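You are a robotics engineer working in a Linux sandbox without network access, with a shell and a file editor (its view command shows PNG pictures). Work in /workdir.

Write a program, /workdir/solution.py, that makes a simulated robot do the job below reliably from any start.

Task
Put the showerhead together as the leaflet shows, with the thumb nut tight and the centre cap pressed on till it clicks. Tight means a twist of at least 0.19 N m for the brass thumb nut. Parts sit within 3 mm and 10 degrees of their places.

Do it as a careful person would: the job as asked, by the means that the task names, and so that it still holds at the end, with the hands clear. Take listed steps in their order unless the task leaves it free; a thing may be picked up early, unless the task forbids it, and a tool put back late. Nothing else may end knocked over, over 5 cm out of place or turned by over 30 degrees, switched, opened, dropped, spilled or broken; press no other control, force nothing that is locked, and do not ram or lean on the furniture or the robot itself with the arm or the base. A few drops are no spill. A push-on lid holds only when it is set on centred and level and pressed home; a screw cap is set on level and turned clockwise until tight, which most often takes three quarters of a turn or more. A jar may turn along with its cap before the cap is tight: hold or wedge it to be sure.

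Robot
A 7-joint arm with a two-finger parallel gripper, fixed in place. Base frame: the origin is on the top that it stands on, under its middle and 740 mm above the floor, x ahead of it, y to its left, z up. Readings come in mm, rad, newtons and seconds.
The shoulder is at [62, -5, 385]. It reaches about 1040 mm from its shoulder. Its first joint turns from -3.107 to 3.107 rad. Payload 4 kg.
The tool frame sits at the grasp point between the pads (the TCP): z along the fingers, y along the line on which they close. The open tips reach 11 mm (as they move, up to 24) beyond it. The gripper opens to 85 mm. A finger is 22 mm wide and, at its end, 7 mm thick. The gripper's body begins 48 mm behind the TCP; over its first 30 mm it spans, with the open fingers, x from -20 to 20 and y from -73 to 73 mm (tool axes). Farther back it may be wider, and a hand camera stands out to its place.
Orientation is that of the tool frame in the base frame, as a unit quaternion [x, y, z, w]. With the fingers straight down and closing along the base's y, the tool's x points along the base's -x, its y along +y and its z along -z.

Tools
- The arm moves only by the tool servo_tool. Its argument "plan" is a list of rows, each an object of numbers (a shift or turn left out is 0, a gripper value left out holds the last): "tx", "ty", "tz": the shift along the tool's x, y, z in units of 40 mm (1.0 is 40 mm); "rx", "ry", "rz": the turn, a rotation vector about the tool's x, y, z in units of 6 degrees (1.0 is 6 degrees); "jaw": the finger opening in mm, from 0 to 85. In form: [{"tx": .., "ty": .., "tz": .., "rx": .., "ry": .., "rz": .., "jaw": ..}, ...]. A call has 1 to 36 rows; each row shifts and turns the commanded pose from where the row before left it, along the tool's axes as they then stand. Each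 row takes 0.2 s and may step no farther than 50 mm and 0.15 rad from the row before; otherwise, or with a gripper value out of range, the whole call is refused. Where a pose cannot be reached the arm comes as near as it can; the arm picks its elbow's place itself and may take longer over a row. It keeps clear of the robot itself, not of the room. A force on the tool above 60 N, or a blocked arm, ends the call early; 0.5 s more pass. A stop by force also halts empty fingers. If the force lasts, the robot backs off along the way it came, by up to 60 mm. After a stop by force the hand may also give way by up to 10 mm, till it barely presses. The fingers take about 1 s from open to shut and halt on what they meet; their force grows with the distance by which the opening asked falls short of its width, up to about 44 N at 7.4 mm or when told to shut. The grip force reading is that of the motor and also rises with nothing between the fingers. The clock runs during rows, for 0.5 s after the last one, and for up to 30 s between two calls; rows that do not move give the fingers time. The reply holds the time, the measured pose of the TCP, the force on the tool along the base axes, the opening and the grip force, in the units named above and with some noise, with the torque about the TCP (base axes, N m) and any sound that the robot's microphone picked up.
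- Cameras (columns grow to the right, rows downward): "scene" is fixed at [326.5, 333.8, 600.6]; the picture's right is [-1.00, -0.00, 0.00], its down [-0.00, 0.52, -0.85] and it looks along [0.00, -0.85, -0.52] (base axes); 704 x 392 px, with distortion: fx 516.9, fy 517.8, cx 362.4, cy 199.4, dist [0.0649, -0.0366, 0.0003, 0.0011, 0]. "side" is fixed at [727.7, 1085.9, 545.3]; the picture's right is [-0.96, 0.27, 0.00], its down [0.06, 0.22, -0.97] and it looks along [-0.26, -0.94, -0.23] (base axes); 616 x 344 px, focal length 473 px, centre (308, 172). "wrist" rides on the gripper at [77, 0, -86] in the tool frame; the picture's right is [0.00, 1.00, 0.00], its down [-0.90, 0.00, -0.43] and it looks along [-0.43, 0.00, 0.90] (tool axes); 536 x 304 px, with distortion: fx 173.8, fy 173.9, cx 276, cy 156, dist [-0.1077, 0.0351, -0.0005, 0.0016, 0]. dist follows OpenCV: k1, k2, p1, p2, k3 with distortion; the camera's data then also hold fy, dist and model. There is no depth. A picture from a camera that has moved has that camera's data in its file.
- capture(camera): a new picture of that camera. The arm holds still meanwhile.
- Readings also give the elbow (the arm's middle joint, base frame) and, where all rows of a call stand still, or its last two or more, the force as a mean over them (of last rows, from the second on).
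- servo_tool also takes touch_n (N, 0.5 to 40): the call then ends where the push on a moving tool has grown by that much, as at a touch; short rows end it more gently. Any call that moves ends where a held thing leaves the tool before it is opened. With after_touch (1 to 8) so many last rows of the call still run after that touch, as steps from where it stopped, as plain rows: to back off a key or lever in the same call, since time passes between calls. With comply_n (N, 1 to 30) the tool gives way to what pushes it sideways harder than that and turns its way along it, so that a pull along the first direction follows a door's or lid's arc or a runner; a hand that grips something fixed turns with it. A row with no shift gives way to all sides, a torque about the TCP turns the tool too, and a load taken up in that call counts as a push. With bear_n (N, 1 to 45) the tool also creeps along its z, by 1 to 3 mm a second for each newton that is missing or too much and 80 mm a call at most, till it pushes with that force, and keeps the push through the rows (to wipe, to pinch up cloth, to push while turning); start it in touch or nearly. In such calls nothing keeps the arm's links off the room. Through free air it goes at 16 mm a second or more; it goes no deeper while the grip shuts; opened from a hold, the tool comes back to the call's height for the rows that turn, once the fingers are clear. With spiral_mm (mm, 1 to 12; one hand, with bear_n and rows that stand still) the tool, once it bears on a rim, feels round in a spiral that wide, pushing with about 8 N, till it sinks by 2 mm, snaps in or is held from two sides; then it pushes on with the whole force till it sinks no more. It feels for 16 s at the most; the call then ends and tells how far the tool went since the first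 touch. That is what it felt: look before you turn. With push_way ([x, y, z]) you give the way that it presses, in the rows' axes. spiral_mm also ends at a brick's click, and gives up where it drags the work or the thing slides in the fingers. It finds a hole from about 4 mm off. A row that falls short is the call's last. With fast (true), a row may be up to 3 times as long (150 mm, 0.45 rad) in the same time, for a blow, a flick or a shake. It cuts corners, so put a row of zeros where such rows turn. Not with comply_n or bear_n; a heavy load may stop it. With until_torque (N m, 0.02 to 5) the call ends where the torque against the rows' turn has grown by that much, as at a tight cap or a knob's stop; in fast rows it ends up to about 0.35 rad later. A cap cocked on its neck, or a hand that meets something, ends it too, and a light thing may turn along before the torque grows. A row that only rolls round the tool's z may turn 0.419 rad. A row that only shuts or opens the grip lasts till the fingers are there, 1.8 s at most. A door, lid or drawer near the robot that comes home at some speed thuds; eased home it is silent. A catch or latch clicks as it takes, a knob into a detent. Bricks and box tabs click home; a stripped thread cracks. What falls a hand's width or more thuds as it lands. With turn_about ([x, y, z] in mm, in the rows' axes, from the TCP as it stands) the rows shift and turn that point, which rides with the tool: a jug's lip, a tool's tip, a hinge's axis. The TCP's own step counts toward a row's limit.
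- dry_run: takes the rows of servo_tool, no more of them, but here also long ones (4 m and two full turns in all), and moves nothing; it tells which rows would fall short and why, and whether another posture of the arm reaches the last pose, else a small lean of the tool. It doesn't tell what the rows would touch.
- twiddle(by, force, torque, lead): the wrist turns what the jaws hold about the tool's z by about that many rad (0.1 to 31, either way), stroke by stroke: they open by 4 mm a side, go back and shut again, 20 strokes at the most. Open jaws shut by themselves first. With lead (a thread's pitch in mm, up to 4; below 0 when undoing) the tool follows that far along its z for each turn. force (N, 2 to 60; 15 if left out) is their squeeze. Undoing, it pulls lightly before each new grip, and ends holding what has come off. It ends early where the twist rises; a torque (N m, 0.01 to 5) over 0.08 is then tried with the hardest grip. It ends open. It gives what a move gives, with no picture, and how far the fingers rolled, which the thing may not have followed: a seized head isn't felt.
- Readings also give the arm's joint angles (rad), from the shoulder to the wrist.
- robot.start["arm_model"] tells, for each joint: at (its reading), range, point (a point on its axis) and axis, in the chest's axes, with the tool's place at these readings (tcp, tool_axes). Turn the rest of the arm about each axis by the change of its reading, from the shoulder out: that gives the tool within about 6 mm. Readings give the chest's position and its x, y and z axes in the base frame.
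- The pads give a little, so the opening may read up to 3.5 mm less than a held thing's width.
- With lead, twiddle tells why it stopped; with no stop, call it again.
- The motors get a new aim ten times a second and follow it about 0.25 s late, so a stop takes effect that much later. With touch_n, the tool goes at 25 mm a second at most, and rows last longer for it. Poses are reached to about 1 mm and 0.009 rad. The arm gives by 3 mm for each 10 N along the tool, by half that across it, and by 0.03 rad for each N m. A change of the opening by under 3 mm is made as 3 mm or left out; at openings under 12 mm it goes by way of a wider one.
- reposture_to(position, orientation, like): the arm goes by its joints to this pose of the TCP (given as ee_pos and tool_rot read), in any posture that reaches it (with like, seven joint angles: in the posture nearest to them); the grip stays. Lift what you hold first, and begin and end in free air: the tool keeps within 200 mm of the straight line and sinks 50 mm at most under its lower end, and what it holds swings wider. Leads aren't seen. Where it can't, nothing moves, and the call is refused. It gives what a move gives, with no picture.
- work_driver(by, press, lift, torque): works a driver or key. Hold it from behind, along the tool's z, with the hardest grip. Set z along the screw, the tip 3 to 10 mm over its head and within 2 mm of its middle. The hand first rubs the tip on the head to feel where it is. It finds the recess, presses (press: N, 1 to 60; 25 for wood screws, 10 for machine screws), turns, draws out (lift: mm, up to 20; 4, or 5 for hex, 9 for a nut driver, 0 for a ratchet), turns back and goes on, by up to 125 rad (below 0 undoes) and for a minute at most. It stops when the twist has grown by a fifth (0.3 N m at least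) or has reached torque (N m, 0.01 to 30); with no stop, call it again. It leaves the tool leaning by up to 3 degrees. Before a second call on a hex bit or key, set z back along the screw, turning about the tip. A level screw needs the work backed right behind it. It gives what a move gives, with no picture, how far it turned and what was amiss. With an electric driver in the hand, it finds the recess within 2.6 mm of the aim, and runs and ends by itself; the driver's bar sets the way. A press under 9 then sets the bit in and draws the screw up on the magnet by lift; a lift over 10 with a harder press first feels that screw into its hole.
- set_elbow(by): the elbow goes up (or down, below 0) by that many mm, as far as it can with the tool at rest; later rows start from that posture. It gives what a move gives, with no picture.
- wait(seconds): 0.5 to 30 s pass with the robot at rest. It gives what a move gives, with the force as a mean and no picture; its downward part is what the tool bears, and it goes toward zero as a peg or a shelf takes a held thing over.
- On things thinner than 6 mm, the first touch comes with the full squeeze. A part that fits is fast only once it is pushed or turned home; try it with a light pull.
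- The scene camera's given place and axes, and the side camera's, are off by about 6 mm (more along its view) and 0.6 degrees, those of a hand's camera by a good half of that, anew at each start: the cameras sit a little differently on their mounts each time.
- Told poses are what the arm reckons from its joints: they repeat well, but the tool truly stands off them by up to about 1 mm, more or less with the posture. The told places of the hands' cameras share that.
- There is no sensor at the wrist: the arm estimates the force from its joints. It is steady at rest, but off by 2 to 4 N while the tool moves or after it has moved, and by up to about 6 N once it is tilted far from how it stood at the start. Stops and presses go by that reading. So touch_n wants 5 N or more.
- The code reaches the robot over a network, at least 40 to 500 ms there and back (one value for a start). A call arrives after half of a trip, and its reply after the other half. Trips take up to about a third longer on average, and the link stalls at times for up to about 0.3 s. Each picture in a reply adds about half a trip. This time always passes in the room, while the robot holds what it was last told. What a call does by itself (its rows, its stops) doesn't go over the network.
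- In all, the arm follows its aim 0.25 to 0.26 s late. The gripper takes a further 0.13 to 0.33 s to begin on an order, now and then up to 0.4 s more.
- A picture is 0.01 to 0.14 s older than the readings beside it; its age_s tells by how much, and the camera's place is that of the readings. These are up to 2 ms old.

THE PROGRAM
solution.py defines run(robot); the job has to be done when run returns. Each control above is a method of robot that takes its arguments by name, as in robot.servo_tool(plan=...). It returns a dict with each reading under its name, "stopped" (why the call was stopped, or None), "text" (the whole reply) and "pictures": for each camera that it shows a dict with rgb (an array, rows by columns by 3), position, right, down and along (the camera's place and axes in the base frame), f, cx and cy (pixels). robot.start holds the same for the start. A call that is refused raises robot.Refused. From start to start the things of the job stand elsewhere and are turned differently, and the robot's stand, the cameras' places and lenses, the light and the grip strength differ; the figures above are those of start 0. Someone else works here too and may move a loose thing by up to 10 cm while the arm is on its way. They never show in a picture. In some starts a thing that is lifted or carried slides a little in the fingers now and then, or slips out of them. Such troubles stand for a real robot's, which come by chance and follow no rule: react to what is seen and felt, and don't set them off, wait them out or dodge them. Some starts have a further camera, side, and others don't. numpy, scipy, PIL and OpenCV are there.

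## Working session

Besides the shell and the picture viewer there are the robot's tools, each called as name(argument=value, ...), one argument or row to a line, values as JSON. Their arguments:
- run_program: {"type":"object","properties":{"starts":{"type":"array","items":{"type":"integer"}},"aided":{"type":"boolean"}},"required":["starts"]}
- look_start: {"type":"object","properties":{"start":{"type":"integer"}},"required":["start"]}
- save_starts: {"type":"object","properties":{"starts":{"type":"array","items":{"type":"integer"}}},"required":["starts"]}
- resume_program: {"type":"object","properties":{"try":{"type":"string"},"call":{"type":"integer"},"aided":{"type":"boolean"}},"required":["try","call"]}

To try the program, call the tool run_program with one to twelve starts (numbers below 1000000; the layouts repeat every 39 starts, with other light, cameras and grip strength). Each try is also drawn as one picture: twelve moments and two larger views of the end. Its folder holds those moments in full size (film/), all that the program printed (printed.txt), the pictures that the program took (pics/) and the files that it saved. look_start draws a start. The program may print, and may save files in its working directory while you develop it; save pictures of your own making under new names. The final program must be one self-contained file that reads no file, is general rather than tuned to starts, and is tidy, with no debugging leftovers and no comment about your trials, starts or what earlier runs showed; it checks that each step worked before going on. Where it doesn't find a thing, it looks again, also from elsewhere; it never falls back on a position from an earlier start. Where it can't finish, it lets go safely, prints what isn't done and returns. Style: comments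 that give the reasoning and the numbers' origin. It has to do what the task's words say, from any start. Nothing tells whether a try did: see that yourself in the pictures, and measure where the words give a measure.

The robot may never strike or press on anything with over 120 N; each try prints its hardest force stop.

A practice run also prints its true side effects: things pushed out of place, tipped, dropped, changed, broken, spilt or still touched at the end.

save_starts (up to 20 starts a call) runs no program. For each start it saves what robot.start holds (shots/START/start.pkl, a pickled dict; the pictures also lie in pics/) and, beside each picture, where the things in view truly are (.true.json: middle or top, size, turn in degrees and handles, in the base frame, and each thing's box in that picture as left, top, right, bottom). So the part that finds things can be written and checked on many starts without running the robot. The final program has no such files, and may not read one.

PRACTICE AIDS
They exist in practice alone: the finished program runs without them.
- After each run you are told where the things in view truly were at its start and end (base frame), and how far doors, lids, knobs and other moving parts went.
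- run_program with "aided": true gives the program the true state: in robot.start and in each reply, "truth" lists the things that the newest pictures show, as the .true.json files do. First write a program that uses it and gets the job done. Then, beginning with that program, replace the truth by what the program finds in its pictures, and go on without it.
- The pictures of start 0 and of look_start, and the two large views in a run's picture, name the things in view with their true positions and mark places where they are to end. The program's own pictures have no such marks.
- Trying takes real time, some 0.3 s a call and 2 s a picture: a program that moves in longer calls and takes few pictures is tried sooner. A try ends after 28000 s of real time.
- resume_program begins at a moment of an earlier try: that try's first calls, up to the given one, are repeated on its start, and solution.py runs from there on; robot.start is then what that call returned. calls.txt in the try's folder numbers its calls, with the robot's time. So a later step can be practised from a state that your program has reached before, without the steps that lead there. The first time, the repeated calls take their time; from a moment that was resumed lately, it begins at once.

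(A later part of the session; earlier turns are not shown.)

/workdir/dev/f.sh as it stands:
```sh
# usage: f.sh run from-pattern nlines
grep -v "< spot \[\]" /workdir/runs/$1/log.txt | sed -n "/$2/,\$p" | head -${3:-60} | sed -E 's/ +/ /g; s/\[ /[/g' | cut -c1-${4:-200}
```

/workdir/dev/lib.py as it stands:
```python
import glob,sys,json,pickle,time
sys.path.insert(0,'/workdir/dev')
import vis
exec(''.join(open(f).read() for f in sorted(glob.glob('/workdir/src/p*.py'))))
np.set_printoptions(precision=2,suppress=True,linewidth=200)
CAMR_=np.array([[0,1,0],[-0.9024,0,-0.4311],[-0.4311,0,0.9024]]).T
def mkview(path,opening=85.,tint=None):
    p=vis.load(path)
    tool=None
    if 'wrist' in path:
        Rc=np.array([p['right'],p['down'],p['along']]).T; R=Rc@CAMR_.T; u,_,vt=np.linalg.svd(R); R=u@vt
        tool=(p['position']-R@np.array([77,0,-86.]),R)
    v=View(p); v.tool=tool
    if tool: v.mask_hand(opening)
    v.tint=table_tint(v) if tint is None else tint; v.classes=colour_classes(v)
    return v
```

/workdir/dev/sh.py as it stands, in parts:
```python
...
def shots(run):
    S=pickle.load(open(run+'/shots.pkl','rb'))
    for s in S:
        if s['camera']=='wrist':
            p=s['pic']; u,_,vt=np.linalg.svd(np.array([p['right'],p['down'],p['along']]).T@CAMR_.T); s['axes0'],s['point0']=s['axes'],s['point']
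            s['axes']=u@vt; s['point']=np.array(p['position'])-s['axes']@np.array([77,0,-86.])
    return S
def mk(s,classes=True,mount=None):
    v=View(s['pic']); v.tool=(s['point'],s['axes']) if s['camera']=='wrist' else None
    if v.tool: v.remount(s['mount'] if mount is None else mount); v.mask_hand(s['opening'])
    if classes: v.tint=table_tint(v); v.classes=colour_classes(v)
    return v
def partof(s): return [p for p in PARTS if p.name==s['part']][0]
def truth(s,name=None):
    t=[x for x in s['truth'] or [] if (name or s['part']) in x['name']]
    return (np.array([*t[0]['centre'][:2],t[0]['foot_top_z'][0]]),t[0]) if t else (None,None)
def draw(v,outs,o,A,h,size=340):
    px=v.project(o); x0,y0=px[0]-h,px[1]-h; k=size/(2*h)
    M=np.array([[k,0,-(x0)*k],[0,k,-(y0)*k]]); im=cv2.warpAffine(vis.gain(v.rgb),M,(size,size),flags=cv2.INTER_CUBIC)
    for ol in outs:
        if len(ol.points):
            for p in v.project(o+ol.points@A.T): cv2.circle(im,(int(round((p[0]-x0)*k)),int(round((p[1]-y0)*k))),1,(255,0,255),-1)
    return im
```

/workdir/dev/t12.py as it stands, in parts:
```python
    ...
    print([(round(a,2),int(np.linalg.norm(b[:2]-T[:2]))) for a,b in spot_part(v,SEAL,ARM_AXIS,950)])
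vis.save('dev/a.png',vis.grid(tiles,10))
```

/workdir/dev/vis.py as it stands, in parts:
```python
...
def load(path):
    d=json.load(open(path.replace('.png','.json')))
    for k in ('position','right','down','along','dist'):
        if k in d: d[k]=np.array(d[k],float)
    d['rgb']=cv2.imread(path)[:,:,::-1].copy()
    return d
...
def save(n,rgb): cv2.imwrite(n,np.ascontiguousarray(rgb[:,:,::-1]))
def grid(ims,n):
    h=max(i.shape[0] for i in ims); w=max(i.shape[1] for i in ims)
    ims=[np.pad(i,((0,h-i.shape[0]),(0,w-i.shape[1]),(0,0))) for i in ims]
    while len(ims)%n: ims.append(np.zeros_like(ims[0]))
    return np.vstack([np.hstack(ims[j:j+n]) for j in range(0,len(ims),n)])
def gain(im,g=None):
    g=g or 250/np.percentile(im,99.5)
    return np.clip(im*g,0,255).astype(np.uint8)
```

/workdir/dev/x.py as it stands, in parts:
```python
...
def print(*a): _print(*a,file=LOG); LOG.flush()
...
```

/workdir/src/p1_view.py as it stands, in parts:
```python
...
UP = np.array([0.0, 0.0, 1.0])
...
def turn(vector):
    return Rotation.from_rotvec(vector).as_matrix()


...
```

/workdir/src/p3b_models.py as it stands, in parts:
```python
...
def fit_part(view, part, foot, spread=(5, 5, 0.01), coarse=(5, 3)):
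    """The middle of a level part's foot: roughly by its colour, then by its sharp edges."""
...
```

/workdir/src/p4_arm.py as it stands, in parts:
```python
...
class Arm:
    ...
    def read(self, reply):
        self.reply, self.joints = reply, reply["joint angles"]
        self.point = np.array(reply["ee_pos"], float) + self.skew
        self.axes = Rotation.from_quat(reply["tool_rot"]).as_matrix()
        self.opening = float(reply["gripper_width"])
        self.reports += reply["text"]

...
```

run_program(
  starts=[9,13,25,37],
  aided=true,
)

```text
start 9: the program ran to its end; ended at 765 s after 459 calls; force stops 0; side effects: none; picture: runs/023_start9/film.png
truly, at the start (base frame, mm): green flow limiter middle [204.0, -230.0, 10.0], turned -110.0 degrees; black seal middle [370.0, -511.0, 20.0], turned 157.0 degrees; orange rotor middle [191.0, -482.0, 5.0], turned 76.0 degrees; white spray chamber middle [108.0, -176.0, 11.0], turned 10.0 degrees; blue nozzle mat middle [441.0, -542.0, 25.0], turned 177.0 degrees; chrome face plate middle [513.0, -572.0, 22.0], turned 142.0 degrees; brass thumb nut middle [90.0, -305.0, 5.0], turned 159.0 degrees; white centre cap middle [309.0, -248.0, 7.0], turned -152.0 degrees; oak peg board middle [441.0, -542.0, 13.0], turned 157.0 degrees; leaflet middle [-21.0, -572.0, 133.0], turned 147.0 degrees
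truly, at the end (base frame, mm): green flow limiter middle [268.0, -356.0, 41.0], turned -155.0 degrees; black seal middle [282.0, -353.0, 39.0], turned -79.0 degrees; orange rotor middle [283.0, -354.0, 55.0], turned 113.0 degrees; white spray chamber middle [282.0, -353.0, 53.0], turned 23.0 degrees; blue nozzle mat middle [283.0, -353.0, 68.0], turned -176.0 degrees; chrome face plate middle [283.0, -353.0, 70.0], turned -178.0 degrees; brass thumb nut middle [283.0, -353.0, 77.0], turned 172.0 degrees; white centre cap middle [283.0, -353.0, 90.0], turned -165.0 degrees; oak peg board middle [441.0, -541.0, 13.0], turned 157.0 degrees; leaflet middle [-21.0, -572.0, 133.0], turned 147.0 degrees
The showerhead is put together.

start 13: the program ran to its end; ended at 675 s after 428 calls; force stops 0; side effects: none; picture: runs/023_start13/film.png
truly, at the start (base frame, mm): green flow limiter middle [737.0, 129.0, 10.0], turned -39.0 degrees; black seal middle [383.0, 323.0, 20.0], turned -14.0 degrees; orange rotor middle [457.0, 229.0, 5.0], turned -60.0 degrees; white spray chamber middle [823.0, 408.0, 11.0], turned -22.0 degrees; blue nozzle mat middle [307.0, 342.0, 25.0], turned 6.0 degrees; chrome face plate middle [231.0, 361.0, 22.0], turned -29.0 degrees; brass thumb nut middle [566.0, 393.0, 5.0], turned -119.0 degrees; white centre cap middle [666.0, 168.0, 7.0], turned 131.0 degrees
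truly, at the end (base frame, mm): green flow limiter middle [559.0, 262.0, 41.0], turned 8.0 degrees; black seal middle [551.0, 250.0, 39.0], turned 14.0 degrees; white spray chamber middle [550.0, 249.0, 53.0], turned -27.0 degrees; blue nozzle mat middle [550.0, 250.0, 68.0], turned -39.0 degrees; chrome face plate middle [550.0, 250.0, 70.0], turned -39.0 degrees; brass thumb nut middle [550.0, 250.0, 77.0], turned -71.0 degrees; white centre cap middle [550.0, 250.0, 90.0], turned -139.0 degrees; oak peg board middle [307.0, 342.0, 13.0], turned -14.0 degrees; leaflet middle [486.0, 557.0, 133.0], turned -3.0 degrees
The showerhead is put together.

start 25: the program ran to its end; ended at 545 s after 337 calls; force stops 0; side effects: none; picture: runs/023_start25/film.png
truly, at the start (base frame, mm): green flow limiter middle [276.0, -797.0, 10.0], turned -149.0 degrees; black seal middle [297.0, -614.0, 20.0], turned 143.0 degrees; orange rotor middle [351.0, -394.0, 5.0], turned 178.0 degrees; white spray chamber middle [198.0, -321.0, 11.0], turned -46.0 degrees; blue nozzle mat middle [359.0, -661.0, 25.0], turned 163.0 degrees; chrome face plate middle [421.0, -709.0, 22.0], turned 128.0 degrees; brass thumb nut middle [43.0, -427.0, 5.0], turned -56.0 degrees; white centre cap middle [-20.0, -439.0, 7.0], turned -150.0 degrees
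truly, at the end (base frame, mm): black seal middle [212.0, -494.0, 39.0], turned -111.0 degrees; white spray chamber middle [213.0, -495.0, 53.0], turned -57.0 degrees; blue nozzle mat middle [212.0, -495.0, 68.0], turned -175.0 degrees; chrome face plate middle [212.0, -495.0, 70.0], turned 95.0 degrees; brass thumb nut middle [212.0, -495.0, 77.0], turned -14.0 degrees; white centre cap middle [212.0, -495.0, 90.0], turned -120.0 degrees; oak peg board middle [359.0, -661.0, 13.0], turned 143.0 degrees; leaflet middle [-2.0, -759.0, 133.0], turned 125.0 degrees
The showerhead is put together.

start 37: the program ran to its end; ended at 561 s after 348 calls; force stops 0; side effects: none; picture: runs/023_start37/film.png
truly, at the start (base frame, mm): green flow limiter middle [265.0, -293.0, 10.0], turned -121.0 degrees; black seal middle [440.0, -82.0, 20.0], turned 11.0 degrees; orange rotor middle [785.0, -182.0, 5.0], turned -16.0 degrees; white spray chamber middle [497.0, -281.0, 11.0], turned -167.0 degrees; blue nozzle mat middle [363.0, -96.0, 25.0], turned 31.0 degrees; chrome face plate middle [286.0, -111.0, 22.0], turned -4.0 degrees; brass thumb nut middle [707.0, -94.0, 5.0], turned -180.0 degrees; white centre cap middle [723.0, 28.0, 7.0], turned 66.0 degrees; oak peg board middle [363.0, -96.0, 13.0], turned 11.0 degrees; leaflet middle [383.0, 145.0, 133.0], turned -16.0 degrees
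truly, at the end (base frame, mm): black seal middle [550.0, -151.0, 39.0], turned 54.0 degrees; orange rotor middle [550.0, -150.0, 55.0], turned -16.0 degrees; white spray chamber middle [550.0, -150.0, 53.0], turned -103.0 degrees; blue nozzle mat middle [550.0, -150.0, 68.0], turned 50.0 degrees; chrome face plate middle [550.0, -150.0, 70.0], turned -40.0 degrees; brass thumb nut middle [550.0, -150.0, 77.0], turned 110.0 degrees; white centre cap middle [550.0, -150.0, 90.0], turned 60.0 degrees; oak peg board middle [363.0, -96.0, 13.0], turned 11.0 degrees; leaflet middle [332.0, 194.0, 133.0], turned -3.0 degrees
The showerhead is put together.
```

```bash
cd /workdir && python3 dev/s.py 023; grep -h "stopped in" runs/023_start9/log.txt | head -2 | cut -c100-400; grep END runs/023*/log.txt
```

```text
== 023_start13 The showerhead is put together.
   #1 t11 repos0 [508.51 -42.47 359.99] F [1.8 0.6 0.1] Tz -0.07 w 85.2 g 0.0 J3 -0.01 J7 0.00 e776
   limi: G 31.7 top-0.7 | seal: G 37.5 top-0.1 | roto: G 50.2 top-0.7 | cham: G28 51.6 52.5 42.9 top-0.5 | mat: G 69.5 69.9 69.2 69.6 69.6 69.6 69.6 70.7 69.6 70.2 69.7 69.8 69.3 69.7 70.1 top-0.6 | plat: G 69.0 top-0.4 | nut: G 79.2 screwT top-0.6 | cap: G LEFT#336 ! tool)! G inh(-1.1,0.1,0.0 t180) inh(-0.9,-0.1,-0.3 t180) 88.6 88.6 88.5 88.5 88.5 88.3 88.5 88.3 88.5 top+5.5 top+5.5 top+5.2 top+5.5 top-7.9 G <snap> 82.6 top-0.9
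== 023_start25 The showerhead is put together.
   limi: G20 31.4 top-0.5 | seal: G !seal slipped out! top-0.2 | roto: G 49.9 top-0.6 | cham: G 42.9 top-0.2 | mat: G4 63.6 top-0.5 | plat: G16 68.3 top-0.2 | nut: c c G <thud> LEFT#193 ! tool)! G 79.4 screwT top-0.2 | cap: G <snap> 83.3 top-0.5
== 023_start37 The showerhead is put together.
   limi: G 32.0 top-0.7 | seal: G 37.0 top-0.4 | roto: G8 50.0 top-0.9 | cham: G !spray chamber is not between fingers! G 42.8 top-0.5 | mat: G 69.3 69.7 63.9 top-0.6 | plat: !side))! G-4 69.1 top-0.6 | nut: G 79.1 screwT top-0.9 | cap: G 84.4 <snap> top-0.9
== 023_start9 The showerhead is put together.
   limi: G 32.9 top-0.4 | seal: G inh(54.2,99.8,82.9 t0) 37.5 top-4.7 G 36.6 top-0.2 | roto: G !rotor is not between fingers! G 50.3 top-0.4 | cham: G-16 inh(-2.9,-0.2,0.8 t0) inh(-2.8,-1.6,1.2 t0) 43.4 top+0.0 | mat: G 68.6 69.7 63.7 top-0.2 | plat: G4 67.1 top-0.1 | nut: G 79.1 screwF top-0.4 screwT top-0.5 | cap: G <snap> 82.6 top-0.4
 e670 {'touch_n': 8.0} ["stopped in row 19: touch; the commanded pose now lies on the row's line, as far along as the tool got"]
e677 {'touch_n': 10.0} ["stopped in row 17: touch; the commanded pose now lies on the row's line, as far along as the tool got"]
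runs/023_start13/log.txt:END [550.72 250.49   0.  ] 0.963299067519355 [ 3.53  1.23  6.19 -0.    0.   -0.  ] [ 0.34  0.42 -0.34]
runs/023_start25/log.txt:END [ 210.86 -494.58    0.  ] 3.316256468872293 [ 2.06  1.31  0.14  0.   -0.    0.  ] [-0.84  0.53 -0.24]
runs/023_start37/log.txt:END [ 549.24 -150.81    0.  ] 0.9624075269185046 [ 2.04  3.47 -3.53 -0.    0.01 -0.  ] [-0.77 -0.34 -0.33]
runs/023_start9/log.txt:END [ 283.   -355.41    0.  ] 3.317508250654835 [-2.65 -1.38 -3.47 -0.   -0.   -0.  ] [-0.38 -0.87 -0.27]
```

View /workdir/runs/023_start37/film.png

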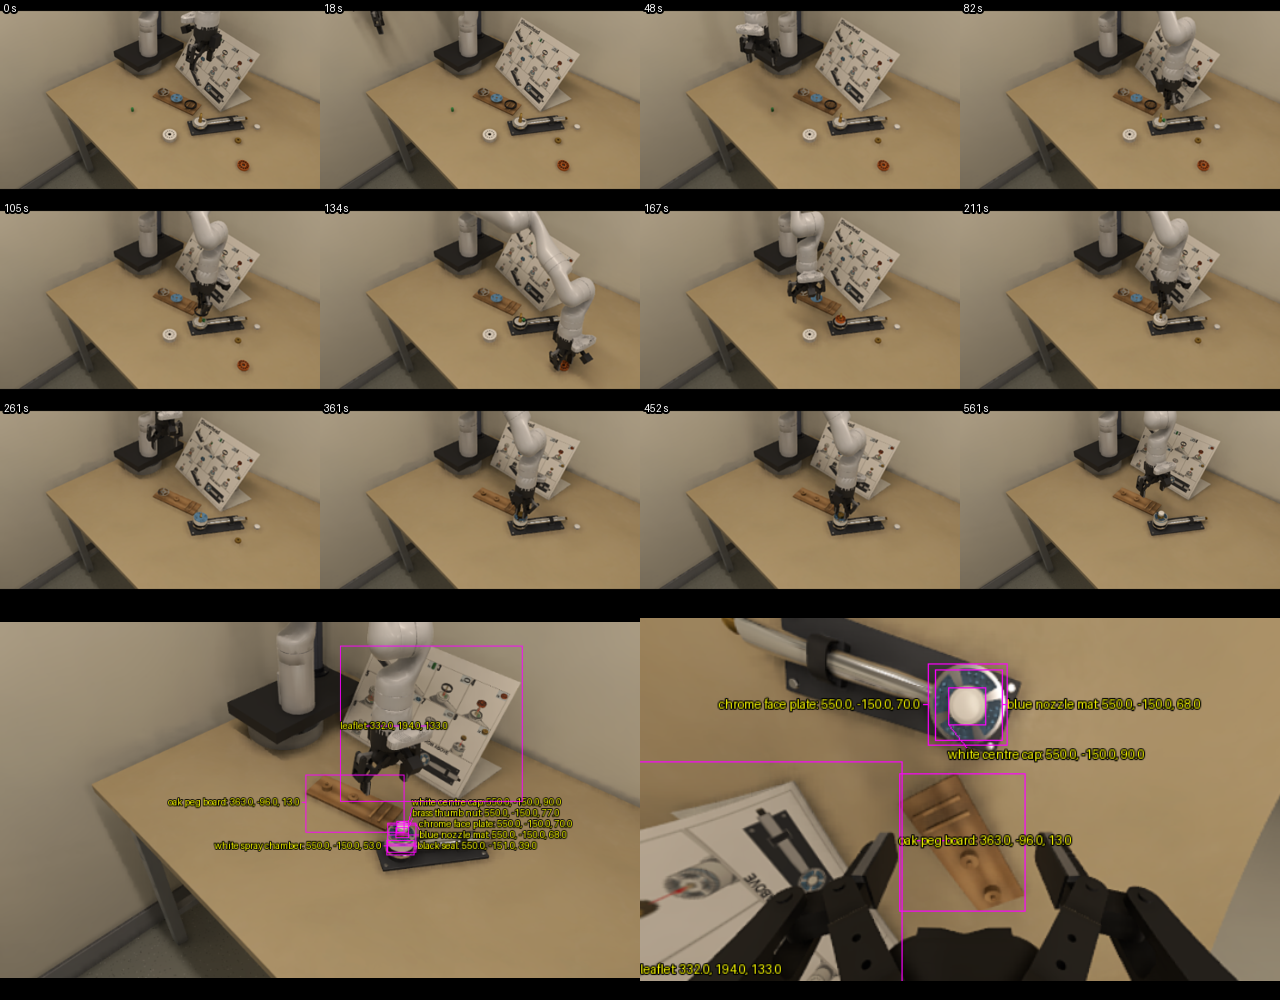

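```bash
cd /workdir && sh dev/f.sh 023_start37 "> fit face" 22 330; echo; sh dev/f.sh 023_start37 "> fit spray" 32 150 | grep -v spot; python3 - <<'E'
exec(open('/workdir/dev/sh.py').read())
last=None
for s in shots('runs/023_start37'):
    t=[x for x in s['truth'] or [] if 'leaflet' in x['name']]
    if t and (t[0]['centre'],t[0]['yaw'])!=last: last=(t[0]['centre'],t[0]['yaw']); print(s['call'],s['part'],last,t[0]['size'])
E
```

```text
> fit face plate 
 > fetch face plate [] 
 > locate face plate 
 < spot [[0.36,[280. -120. 22.8]],[0.33,[485. -277.5 22.8]],[0.28,[525. -320. 22.8]]]
 < spot [[0.33,[502.5 -267.5 22.8]],[0.32,[565. -190. 22.8]],[0.29,[515. -157.5 22.8]]]
 < spot [[0.41,[335. -80. 22.8]],[0.37,[752.5 -10. 22.8]],[0.34,[375. -7.5 22.8]],[0.32,[552.5 -337.5 22.8]]]
 < spot [[0.53,[285. -110. 22.8]],[0.34,[497.5 -265. 22.8]],[0.30,[350. -510. 22.8]]]
 < spot [[0.53,[287.5 -112.5 22.8]],[0.35,[170. 112.5 22.8]],[0.31,[245. 90. 22.8]],[0.28,[142.5 170. 22.8]]]
 #173 t258 servo6 [549.08 -151.04 290.98] F [-0.2 -0.4 -1.2] Tz 0.08 w 17.7 g 0.1 J3 -0.74 J7 0.88 e711 
 #174 t261 servo11 [303.38 -119.64 289.98] F [1.3 0.2 -0.5] Tz 0.14 w 85.2 g 0.1 J3 -0.47 J7 -0.07 e804 
 #175 shot42 wrist truth [286. -111. 20.] yaw -4.0 tilt 0
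 < spot [[0.38,[188. 112. 22.8]],[0.34,[287. -111.5 22.8]],[0.26,[522.5 -9.5 22.8]],[0.25,[111.5 46. 22.8]]]
 #176 t262 servo4 [238.08 -87.65 150.18] F [1.3 -0.2 1.5] Tz 0.03 w 85.2 g 0.0 J3 -0.36 J7 -0.36 e745 
 #177 shot43 wrist truth [286. -111. 20.] yaw -4.0 tilt 0
 < spot [[0.63,[285.5 -111.5 22.8]]]
 < fit_part Fit([282.9 -110.06 0. ],0.49,0.33)
 < fit_part Fit([285.74 -111.09 20. ],0.60,0.44)
 #178 t264 servo5 [238.58 -87.24 290.49] F [0.2 -0.4 -0.2] Tz 0.09 w 85.2 g 0.1 J3 -0.49 J7 -0.10 e801 
 #179 t267 servo13 [751.38 -10.24 289.99] F [-0.3 0.8 0. ] Tz 0.28 w 85.2 g 0.0 J3 -0.47 J7 -0.13 e594 
 #180 shot44 wrist truth [286. -111. 20.] yaw -4.0 tilt 0
 < spot [[0.26,[609.5 142.5 22.8]],[0.25,[512. -144. 22.8]]]
 #181 t270 servo8 [559.98 128.86 167.79] F [45.3 5. 18.8] Tz -2.48 w 85.6 g 0.2 J3 -0.57 J7 -0.40 e663 

> fit spray chamber 
 > fetch spray chamber [] 
 > locate spray chamber 
 #102 t161 servo6 [548.92 -150.87 289.92] F [1.5 0.6 -0.7] Tz 0.03 w 23.9 g 0.0 J3 -0.59 J7 0.96 e721 
 #103 t164 servo12 [511.72 -298.57 289.52] F [0.6 2.1 0.4] Tz 0.23 w 85.2 g 0.0 J3 -0.19 J7 -0.10 e719 
 #104 shot29 wrist truth [497. -281. 0.] yaw -167.0 tilt 0
 #105 t167 servo5 [433.72 -239.17 149.72] F [1.9 0.7 1. ] Tz 0.27 w 85.2 g 0.1 J3 -0.17 J7 -0.17 e713 
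 #106 shot30 wrist truth [497. -281. 0.] yaw -167.0 tilt 0
 < fit_part Fit([496.7 -281.24 0. ],1.00,0.10)
 < locate [[496.7 -281.24 0. ],[view,view]]
 < choose_grip P([496.7 -281.24 27.39],-35,0)
 #107 t168 servo2 [496.62 -281.57 149.43] F [0. 1.2 1.1] Tz 0.25 w 71.3 g 0.2 J3 -0.16 J7 -0.17 e679 
 #108 t169 servo2 [497.12 -281.77 72.73] F [0.3 0.6 0.9] Tz 0.22 w 71.3 g 0.2 J3 -0.13 J7 -0.18 e636 
 #109 shot31 wrist truth [497. -281. 0.] yaw -167.0 tilt 0
 < fit_part Fit([497.03 -281.79 0. ],0.90,0.23)
 > grip spray chamber [496.7 -281.24 0. ] P([496.7 -281.24 27.39],-35,0) 0.00 
 #110 t170 servo2 [496.63 -281.46 56.93] F [1.4 0.2 2.1] Tz 0.24 w 71.3 g 0.2 J3 -0.12 J7 -0.18 e626 
 #111 t172 servo6 [496.93 -281.76 27.03] F [0.7 0.7 1.9] Tz 0.31 w 71.3 g 0.1 J3 -0.11 J7 -0.19 e605 {'touch_n': 8.0} 
 #112 t174 servo3 [496.93 -281.76 27.23] F [0.7 0.7 2. ] Tz 0.31 w 0.0 g 23.4 J3 -0.11 J7 -0.19 e605 
 > release 
 #113 t176 servo3 [496.93 -281.76 27.23] F [0.7 0.7 2. ] Tz 0.31 w 9.9 g 0.0 J3 -0.11 J7 -0.19 e605 
 #114 t177 servo3 [496.53 -281.36 42.33] F [2.3 1.5 -0.5] Tz 0.16 w 9.9 g 0.2 J3 -0.11 J7 -0.18 e616 
 #115 t179 servo3 [496.83 -281.36 129.53] F [0.6 0.8 -0.1] Tz 0.15 w 9.9 g 0.1 J3 -0.16 J7 -0.18 e669 
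 ! grip Miss('the spray chamber is not between the fingers')
 ! fetch Miss('the spray chamber is not between the fingers')
2 None ([383.0, 145.0, 133.0], -16.0) [420.0, 193.0, 265.0]
188 face plate ([332.0, 194.0, 133.0], -3.0) [420.0, 193.0, 265.0]
```

```bash
cd /workdir && python3 - <<'E'
import json,glob,collections
c=collections.Counter(); names=collections.Counter()
for i in range(39):
    seen={}
    for f in glob.glob(f'shots/{i}/pics/*.true.json'):
        for t in json.load(open(f))['things']: seen[t['name']]=t
    for n,t in seen.items():
        names[n]+=1
        if 'leaf' in n: c[(tuple(t['size']),tuple(t['foot_top_z']))]+=1
print(c); print(names)
E
python3 - <<'E'
exec(open('/workdir/dev/sh.py').read())
S=shots('runs/023_start37'); tiles=[]
for k in (0,42,44):
    v=mk(S[k]); tiles+= [vis.gain(v.rgb), np.repeat((v.classes['ground']*255).astype(np.uint8)[...,None],3,-1)]
for n in ('scene',):
    v=mkview(f'shots/37/pics/000_{n}.png'); tiles+= [cv2.resize(vis.gain(v.rgb),(536,304)), cv2.resize(np.repeat((v.classes['ground']*255).astype(np.uint8)[...,None],3,-1),(536,304))]
vis.save('dev/a.png',vis.grid(tiles,2))
E
```

```text
Counter({((420.0, 193.0, 265.0), (0.0, 265.0)): 21})
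Counter({'green flow limiter': 39, 'black seal': 39, 'orange rotor': 39, 'white spray chamber': 39, 'blue nozzle mat': 39, 'chrome face plate': 39, 'brass thumb nut': 39, 'white centre cap': 39, 'leaflet': 21, 'oak peg board': 13, 'kitchen roll': 5})
```

View /workdir/dev/a.png

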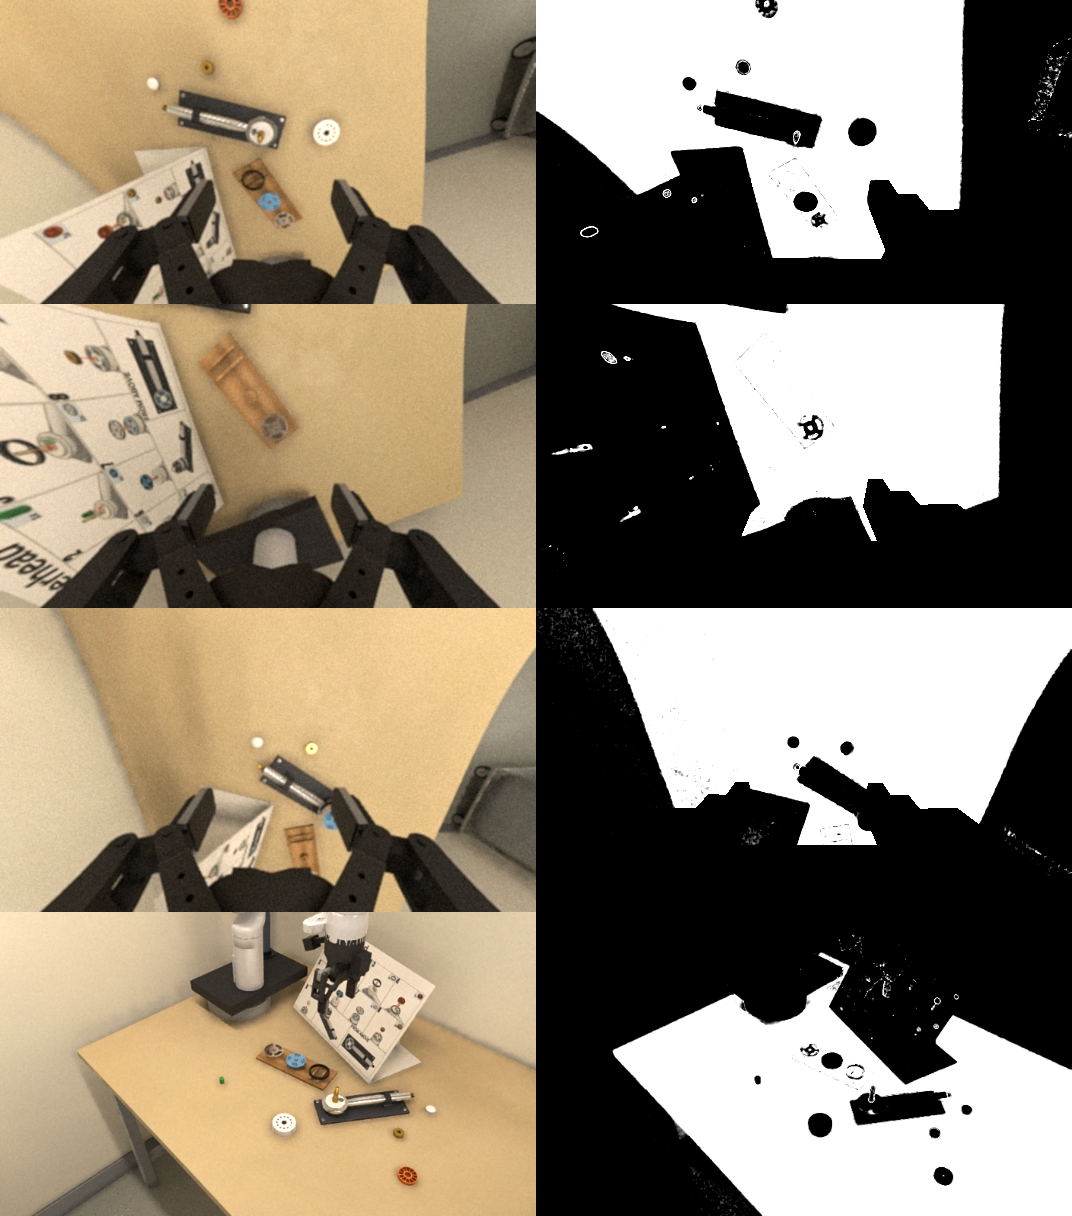

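```bash
cd /workdir && c() { sed -E 's/J3 [^ ]+ J7 [^ ]+ e[0-9]+//; s/; the commanded.*//; s/skew.*//; s/\{.touch_n.: 8.0\}//; s/stopped in //'; }; grep -h "kitchen" -r shots/*/pics/*.true.json | head -1 | python3 -c "
import sys,json
print([t for t in json.loads(sys.stdin.read())['things'] if 'kitchen' in t['name']])" 2>&1 | tail -1
echo MAT13; sh dev/f.sh 023_start13 "> grip nozzle" 95 170 | c | grep -E "^ #" | awk 'NR<16||NR>50'; echo SEAL25; sh dev/f.sh 023_start25 "> bring" 200 190 | sed -n '/> grip seal/,/< feel_top/p' | c | grep -E "#|!" | tail -12; echo CAP13; sh dev/f.sh 023_start13 "> grip centre" 24 190 | c | grep -E "#|!"; echo NUT25;  sh dev/f.sh 023_start25 "> grip thumb" 22 190 | c | grep -E "#|!"
```

```text
[{'name': 'kitchen roll', 'centre': [-467.0, -467.0, 115.0], 'size': [112.0, 112.0, 230.0], 'yaw': 135.0, 'tilt': 0, 'foot_top_z': [0.0, 230.0], 'box': [332, 60, 371, 148]}]
MAT13
 #131 t207 servo3 [308.16 342.6 51.75] F [1.5 0.8 -0.7] Tz -0.03 w 70.8 g 0.2  
 #132 t209 servo3 [307.16 342.5 39.45] F [1.3 0.7 0.3] Tz -0.15 w 70.8 g 0.0   
 #133 t211 servo3 [307.06 342.5 39.65] F [1.3 0.7 0.5] Tz -0.16 w 58.0 g 20.6  
 #134 shot30 wrist truth [307. 342. 20.] yaw 6.0 tilt 1 inhand [-0.53 0.38 0. ] 
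 #135 t213 servo2 [306.16 342.5 54.66] F [2.1 1.3 0. ] Tz -0.14 w 58.0 g 21.0  
 #136 t214 servo3 [306.96 343.3 118.46] F [0.9 1.9 -0.7] Tz -0.02 w 58.0 g 20.5  
 #137 t217 servo7 [482.66 269.1 117.86] F [-0.6 0.8 1.3] Tz -0.16 w 58.0 g 21.0  
 #138 shot31 wrist truth [483. 269. 98.] yaw -37.0 tilt 1 inhand [0.04 0.03 0.2 ] 
 #139 t218 servo3 [550.07 250.51 117.96] F [0.5 0.8 0.2] Tz -0.1 w 58.0 g 20.6  
 #140 t219 servo1 [550.87 251.41 117.96] F [0.4 0.7 -0.1] Tz -0.04 w 58.0 g 20.5  
 #141 t222 servo11 [551.07 250.61 89.16] F [0.8 0.6 1.7] Tz -0.06 w 58.0 g 20.6   ["row 11: touch
 #142 t223 servo1 [551.27 250.81 91.16] F [0.7 1. 0.9] Tz 0.03 w 58.0 g 20.6  
 #143 t224 servo1 [551.67 250.61 91.06] F [-1.3 0.2 1.7] Tz -0.01 w 58.0 g 20.4  
 #144 t225 servo4 [551.87 250.81 89.56] F [-0.7 0.6 1.6] Tz -0.08 w 58.0 g 21.3   ["row 3: touch
 #145 t226 servo1 [551.87 250.61 91.76] F [0.4 1.2 0.6] Tz -0.11 w 58.0 g 21.0  
 #181 t265 servo1 [551.87 250.61 89.36] F [-2.8 2.7 -2.1] Tz -0.14 w 58.0 g 21.1  
 #182 t266 servo1 [549.37 250.91 91.76] F [3.1 0.5 0. ] Tz -0.09 w 58.0 g 20.8  
 #183 t268 servo4 [549.27 250.81 89.76] F [3.1 0.3 0.2] Tz -0.11 w 58.0 g 20.6   ["row 4: touch
 #184 t269 servo3 [547.67 252.01 89.96] F [1.8 2.1 1.2] Tz -0.12 w 68.8 g 0.1  
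 #185 t270 servo3 [547.07 251.81 104.86] F [0.8 2.5 -0.2] Tz -0.02 w 68.8 g 0.0  
 #186 t271 servo1 [547.27 251.41 130.36] F [2.1 1.1 0.7] Tz -0.06 w 68.4 g 0.0  
 #187 t274 servo10 [551.37 250.91 129.16] F [1.1 0.3 2.2] Tz -0.05 w 18.4 g 0.0  
 #188 t277 servo13 [550.57 250.91 91.66] F [0.2 1.7 1.8] Tz -0.19 w 18.4 g 0.1  {'touch_n': 10.0} ["row 13: touch
 #189 t278 servo2 [551.77 250.61 135.16] F [1. 1.4 0. ] Tz -0.15 w 18.4 g 0.1  
SEAL25
 #57 t85 servo3 [294.7 -613.63 122.49] F [1.3 -0.8 -0.9] Tz -0.04 w 38.8 g 0.1  
 #58 t89 servo15 [228.5 -562.43 123.19] F [0.4 -0.5 -0.9] Tz -0.02 w 38.8 g 0.0  
 #59 shot19 wrist truth [230. -562. 98.] yaw -112.0 tilt 2 inhand [1.64 -0.25 0.5 ] 
 #60 t90 servo3 [210.2 -494.53 122.76] F [-0.3 -0.7 1.2] Tz -0.07 w 38.8 g 0.2  
 #61 t91 servo1 [210.5 -494.43 122.26] F [-0.1 0. 1. ] Tz -0.08 w 38.8 g 0.0  
 #62 t96 servo18 [211.5 -495.23 63.16] F [0.4 0.7 3.2] Tz -0.11 w 32.3 g 0.0   ["row 18: touch
 ! feel_down Miss('the seal slipped out')
 ! lower Miss('the seal slipped out')
 #63 t97 servo3 [211.5 -494.23 148.26] F [0.3 -0.5 -1.5] Tz 0.08 w 37.9 g 0.1  
 #64 t98 servo1 [211. -494.43 128.96] F [0.1 -0.5 -0.2] Tz -0.01 w 46.8 g 0.1  
 #65 t103 servo20 [211.4 -495.23 64.26] F [0. 0.3 2.4] Tz -0.09 w 46.8 g 0.1  {'touch_n': 10.0} ["row 19: touch
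 #66 t104 servo3 [210.4 -494.33 135.06] F [0.9 -0.3 -1.3] Tz 0.05 w 46.8 g 0.0  
CAP13
 #330 t551 servo2 [666.18 168.31 47.98] F [1.1 2. 0.7] Tz -0.06 w 36.4 g 0.2  
 #331 t553 servo5 [666.38 168.51 26.28] F [0.8 3.2 0.5] Tz -0.19 w 36.4 g 0.2   
 #332 t554 servo1 [666.38 168.61 27.88] F [0.8 3.3 0.2] Tz -0.13 w 36.4 g 0.0  
 #333 t556 servo3 [666.28 168.61 27.78] F [0.7 3.4 0.3] Tz -0.12 w 24.0 g 20.6  
 #334 shot45 wrist truth [666. 168. 0.] yaw 130.0 tilt 0 inhand [-0.54 0.56 -0. ] 
 #335 t557 servo2 [665.68 168.61 42.68] F [1.5 2.2 -0.1] Tz -0.05 w 24.0 g 10.8  
 #336 t558 servo3 [666.18 168.41 126.08] F [1.9 2.1 0.5] Tz -0.13 w 0.0 g 15.8  ['row 3: the held thing left the tool; c=m']
 ! bring Miss('the arm was stopped (row 3: the held thing left the tool
 #337 t559 servo1 [665.78 168.51 149.88] F [1. 1.7 -0.2] Tz -0.12 w 0.0 g 15.2  
 #338 t561 servo5 [666.28 168.61 290.18] F [0.7 2.5 0.9] Tz -0.06 w 0.0 g 15.6  
 #339 t563 servo1 [689.48 174.81 289.58] F [0.9 1.8 0.7] Tz -0.12 w 69.6 g 0.0  
 #340 shot46 wrist truth [637. 161. 0.] yaw 89.0 tilt 180
 #341 t565 servo5 [563.59 140.6 149.88] F [0.9 2.6 1.4] Tz -0.11 w 85.2 g 0.2  
 #342 shot47 wrist truth [637. 161. 0.] yaw 89.0 tilt 180
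NUT25
 #186 t275 servo2 [41.05 -426.25 44.22] F [1.3 -0.4 0.9] Tz 0.03 w 37.7 g 0.1  
 #187 t277 servo4 [41.05 -425.25 25.72] F [0.1 0.1 2.1] Tz 0.14 w 37.7 g 0.0   
 #188 t278 servo1 [42.55 -425.65 26.92] F [0.3 0.6 1.9] Tz 0.07 w 37.7 g 0.0  
 #189 t280 servo3 [42.05 -425.55 26.92] F [0.4 0.5 1.8] Tz 0.05 w 26.0 g 25.8  
 #190 shot49 wrist truth [43. -426. 0.] yaw -56.0 tilt 0 inhand [-1.65 0.05 -0. ] 
 #191 t281 servo2 [41.95 -426.15 41.51] F [-0.4 1.2 -0.4] Tz -0.02 w 26.0 g 26.3  
 #192 t283 servo3 [41.55 -425.55 125.01] F [1.3 0.8 -1. ] Tz -0.23 w 26.0 g 25.7  
 #193 t284 servo18 [60.75 -430.75 124.31] F [1.2 -1.3 0.1] Tz -0.01 w 0.0 g 20.7  ['heard: thud', 'row 4: the held thing left the tool; c=m']
 ! bring Miss('the arm was stopped (row 4: the held thing left the tool
 #194 t285 servo1 [61.15 -430.95 150.11] F [0.3 -0.8 0.1] Tz 0.08 w 0.0 g 20.8  
 #195 t286 servo5 [61.45 -430.85 290.31] F [-0.4 -0.4 0.5] Tz 0.05 w 0.0 g 20.6  
 #196 t290 servo13 [60.75 -454.25 290.11] F [0.3 0.2 0.9] Tz 0.01 w 85.3 g 0.1  
 #197 shot50 wrist truth [48. -434. 0.] yaw -49.0 tilt 0
```

```bash
cd /workdir && sh dev/f.sh 023_start9 "> screw_down" 175 210 | grep -E "until_torque|screw_down" | sed -E 's/J3 [^ ]+//; s/; c=m//; s/stopped in //; s/\[[-0-9. ]+\] F//; s/\{.until_torque.: //; s/the torque against.*//' | cut -c1-110
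```

```text
 > screw_down 
 #242 t342 servo10  [-0.8 -0.1 0.5] Tz -0.03 w 25.2 g 19.1  J7 -1.50 e689 0.2} 
 #248 t354 servo10  [2. 3. 0.] Tz -0.08 w 25.7 g 19.3  J7 -1.49 e688 0.2} 
 #254 t366 servo10  [3.8 2.2 0.1] Tz -0.13 w 26.0 g 19.7  J7 -1.51 e689 0.2} 
 #260 t379 servo10  [1.2 3.4 -0.2] Tz -0.09 w 25.2 g 19.6  J7 -1.49 e689 0.2} 
 #266 t392 servo10  [-0.7 0.9 -1. ] Tz -0.04 w 25.2 g 19.3  J7 -1.51 e689 0.2} 
 #272 t404 servo10  [0.4 0.8 -0.6] Tz -0.13 w 25.7 g 19.8  J7 -1.50 e689 0.2} 
 #278 t416 servo10  [1.8 0.7 -0.4] Tz -0.16 w 26.0 g 20.1  J7 -1.50 e690 0.2} 
 #284 t428 servo10  [-1.6 0.2 0.9] Tz -0.2 w 25.2 g 19.9  J7 -1.49 e689 0.2} 
 #290 t440 servo10  [-1.4 0.7 -0.4] Tz -0.06 w 25.2 g 19.1  J7 -1.51 e689 0.2} 
 #296 t453 servo10  [1.5 1. -0.4] Tz -0.11 w 25.2 g 18.9  J7 -1.30 e691 0.2} ['row 10: the torque grew by the 
 #301 t470 servo36  [2.6 1.6 -0.2] Tz 0.05 w 25.2 g 20.7  J7 -0.04 e688 0.3} ['row 18: the torque grew by the 
 #306 t488 servo36  [0.4 1.5 0.4] Tz 0.0 w 26.0 g 20.9  J7 -1.28 e691 0.3} 
 #307 t489 servo3  [1. 1.5 0.5] Tz 0.07 w 25.7 g 20.3  J7 -1.47 e688 0.3} 
 #313 t498 servo10  [1.2 0.4 -0.5] Tz -0.06 w 25.2 g 20.0  J7 0.95 e646 0.2} ['row 2: the torque grew by the a
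 #318 t504 servo36  [2.7 -0.6 -0.3] Tz -0.03 w 25.7 g 20.9  J7 0.92 e648 0.3} ['row 3: the torque grew by the 
 #323 t520 servo36  [1.4 0. -0.3] Tz 0.06 w 26.0 g 20.7  J7 -1.46 e693 0.3} 
 #324 t521 servo3  [1.9 1.8 -0.2] Tz 0.15 w 25.2 g 21.1  J7 -1.68 e692 0.3} 
 #330 t531 servo10  [2.7 0.3 0.1] Tz -0.08 w 25.2 g 19.3  J7 0.78 e623 0.2} ['row 2: the torque grew by the am
 #335 t547 servo36  [0.7 2.4 0.7] Tz 0.07 w 26.0 g 21.2  J7 -1.76 e692 0.3} 
 #336 t548 servo3  [-0.3 1.7 1.4] Tz 0.13 w 25.2 g 20.9  J7 -1.94 e693 0.3} 
 #342 t558 servo10  [1.6 0.2 -1.5] Tz -0.19 w 26.0 g 20.2  J7 0.56 e602 0.2} ['row 2: the torque grew by the a
 #347 t564 servo36  [1.6 0.5 0.2] Tz -0.09 w 25.2 g 20.5  J7 0.73 e596 0.3} ['row 4: the torque grew by the am
 #352 t580 servo36  [-0.5 0.5 0. ] Tz 0.04 w 26.0 g 21.1  J7 -2.01 e688 0.3} 
 #353 t581 servo3  [1.1 2.3 0.5] Tz 0.03 w 25.2 g 20.6  J7 -2.22 e689 0.3} 
 #359 t592 servo10  [3. 0.9 -0.1] Tz -0.02 w 25.7 g 20.7  J7 0.09 e682 0.2} ['row 5: the torque grew by the am
 #364 t603 servo36  [2.2 1.8 -0.6] Tz -0.09 w 25.7 g 20.9  J7 0.48 e671 0.3} ['row 10: the torque grew by the 
 < screw_down False
 > screw_down 
 #375 t620 servo10  [3.6 0.6 -0.5] Tz -0.07 w 25.2 g 19.3  J7 0.29 e687 0.2} ['row 4: the torque grew by the a
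 #380 t629 servo36  [1.4 -0.2 -0.4] Tz 0.03 w 25.7 g 20.7  J7 0.60 e681 0.3} ['row 10: the torque grew by the 
 #385 t646 servo36  [1.4 0.5 -0.4] Tz 0.09 w 26.0 g 20.7  J7 -1.22 e689 0.3} 
 #386 t647 servo3  [1.1 0.1 -0.8] Tz 0.04 w 25.2 g 20.9  J7 -1.41 e686 0.3} 
 #392 t660 servo10  [2.1 1.1 0.8] Tz 0.01 w 25.2 g 19.4  J7 -1.42 e687 0.2} 
 #398 t669 servo10  [0.7 0.9 -0.8] Tz -0.11 w 25.7 g 19.4  J7 0.95 e672 0.2} ['row 2: the torque grew by the a
 #403 t676 servo36  [2.2 0.9 0.6] Tz -0.15 w 25.7 g 21.2  J7 0.97 e672 0.3} ['row 5: the torque grew by the am
```

```bash
cd /workdir && cat > dev/t11.py <<'E'
exec(open('/workdir/dev/sh.py').read())
for run in sys.argv[1:]:
    S=shots(run); print(run)
    row={}
    for s in S:
        if s['stack'][-1:]!=['see_held']: continue
        p=partof(s); T,t=truth(s); v=mk(s,False); e=s['point']+s['axes']@s['hold'][0]
        f=fit_part(v,p,e,coarse=()); yaw=math.atan2(s['axes'][0,1],-s['axes'][1,1]); R=turn(UP*yaw)
        d=(f.values-e)@R; dt=(T-e)@R if T is not None else [9,9,9]
        row.setdefault(p.name[-4:],[]).append(f"{d[0]:4.1f},{d[1]:4.1f} s{f.share:.2f} z{dt[2]:4.1f}")
    print('  '+'\n  '.join(k+' '+' | '.join(r[:4]) for k,r in row.items()))
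E
python3 dev/t11.py runs/023_start*; cat dev/e6.py | head -40; grep -h -i -B1 -A6 "twid" runs/01[0-8]*/printed.txt | cut -c1-260 | head -30
```

```text
runs/023_start13
  iter  0.3,-0.0 s0.79 z-0.1 |  0.4,-0.1 s0.72 z 0.0
  seal -0.1,-0.1 s0.56 z-0.2 | -0.0, 0.0 s0.67 z-0.1
  otor -0.5, 0.1 s0.47 z-0.2 | -0.3,-0.1 s0.52 z-0.1
  mber  0.1,-0.1 s0.91 z 0.1 |  0.2,-0.3 s0.85 z-0.1
   mat  0.3,-0.1 s0.93 z-0.0 |  0.2,-0.1 s0.90 z-0.4
  late -0.0, 0.0 s0.51 z-0.3 |  1.4,-0.0 s0.53 z-0.2
   nut  0.7,-0.2 s0.96 z-0.1 |  0.9,-0.3 s0.65 z 0.1
   cap  0.0, 0.0 s0.00 z-0.2 |  0.3, 1.0 s0.69 z-0.1 |  0.2, 0.6 s0.65 z 0.6 |  0.0, 0.0 s0.00 z-0.1
runs/023_start25
  iter  0.4,-0.1 s0.84 z 0.1 |  0.4,-0.3 s0.87 z-0.7
  seal -0.6,-0.3 s0.49 z-0.3 | -0.5, 0.1 s0.64 z 0.0
  otor -0.1,-0.4 s0.53 z-0.0 | -0.2,-0.2 s0.61 z-0.5
  mber  1.2,-0.1 s0.88 z-0.1 |  1.2,-0.6 s0.57 z 0.1
   mat  0.2,-0.4 s0.97 z-1.3 |  0.1,-0.3 s0.76 z-0.1
  late  0.4,-0.5 s0.71 z 0.1 |  0.6,-0.6 s0.78 z-0.6
   nut -0.5,-0.2 s0.96 z 0.1 |  0.4,-0.2 s0.78 z-0.4 |  0.3,-0.2 s0.85 z 0.2
   cap  2.7,-0.3 s0.76 z-0.3 |  1.4, 2.0 s0.42 z-0.0
runs/023_start37
  iter  0.4,-0.3 s0.72 z 0.2 |  0.3,-0.3 s0.82 z 0.1
  seal -0.7,-0.4 s0.62 z 0.0 | -1.0,-0.5 s0.56 z-0.1
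  otor -0.9,-0.4 s0.67 z 0.1 | -0.8,-0.5 s0.82 z-0.4
  mber  0.2,-0.4 s0.63 z 0.0 | -0.4,-1.1 s0.52 z 0.3
   mat -0.2,-0.6 s0.97 z 0.2 | -0.2,-0.4 s0.98 z 0.2
  late -0.8, 0.0 s0.71 z-0.1 | -0.4,-1.2 s0.73 z 0.4
   nut  0.1,-0.3 s0.84 z 0.1 | -0.2,-0.2 s0.62 z-0.4
   cap  1.9,-0.6 s0.92 z-0.1 |  1.2, 0.6 s0.56 z-0.6
runs/023_start9
  iter  0.8, 0.1 s0.84 z 0.1 |  0.9, 0.4 s0.84 z-0.6
  seal -0.2,-0.2 s0.48 z 0.0 | -1.0, 0.7 s0.09 z-82.6 | -1.2,-0.3 s0.51 z-0.1 | -1.5,-0.1 s0.64 z-0.1
  otor -0.0,-0.2 s0.65 z-0.3 | -0.5,-0.2 s0.56 z-0.3
  mber  1.1, 0.3 s0.80 z-0.2 |  1.1, 0.2 s0.66 z-0.3
   mat  0.2, 0.1 s0.97 z 0.0 |  0.2, 0.2 s0.98 z 0.0
  late -0.0, 0.6 s0.74 z 0.0 |  0.4,-0.3 s0.54 z-0.2
   nut  0.6, 0.1 s0.84 z-0.2 |  0.5, 0.1 s0.73 z-1.0
   cap  2.5, 0.3 s0.92 z 0.1 |  2.1, 0.8 s0.54 z 0.1
def run(robot):
    a=Arm(robot); a.mount=np.array(M4[3:]); B=np.array([*M4[:2],0]); by=M4[2]
    held=pick(a,LIMITER,(293,-359),by+rad(30),0,8,xoff=3)
    S=B+turn(UP*by)@SOCKET
    over(a,held,at_height(S,100),by,0); say(a,'over')
    over(a,held,S+UP*4,by,0,step=15); inhand(a,LIMITER,held); say(a,'above')
    feel(a,held,S,20)
    inhand(a,LIMITER,held)
    a.set_jaw(22); say(a,'open'); look(a,'limiter'); shift(a,[0,0,70],step=15); look(a,'limiter')
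    c,v=approach(a,SEAL,(358,-602),rad(-60),0,1.0)
    for j in (56,53,50,46):
        a.set_jaw(j); say(a,f'jaw{j}'); look(a,'seal')
    a.set_jaw(53); held=(c-a.point)@a.axes
    shift(a,[0,0,25],step=10); say(a,'up'); inhand(a,SEAL,held)
```

```bash
cd /workdir && cat > dev/t14.py <<'E'
exec(open('/workdir/dev/sh.py').read())
tiles=[]
for run in sys.argv[2:]:
  n=0
  for s in shots(run):
    if s['camera']=='wrist' and s['part'] and sys.argv[1] in s['part'] and truth(s)[0] is not None and n<5:
        T,t=truth(s); v=mk(s,False); p=partof(s)
        if np.linalg.norm((T-v.position)[:2])>200: continue
        n+=1
        tiles.append(draw(v,[],T+UP*p.height/2,np.eye(3),p.radius*174/np.linalg.norm(v.position-T)*1.5,150))
  tiles+=[np.zeros_like(tiles[0])]*(5-n)
vis.save('dev/a.png',vis.grid(tiles,10))
E
python3 dev/t14.py plate runs/023_start* runs/019_start4 runs/020_start0; cp dev/a.png dev/b.png; python3 dev/t14.py cap runs/023_start13 runs/023_start25; python3 -c "
import cv2,numpy as np
cv2.imwrite('dev/a.png',np.vstack([cv2.imread('dev/'+n+'.png') for n in 'ba']))"
```

```text
(no output)
```

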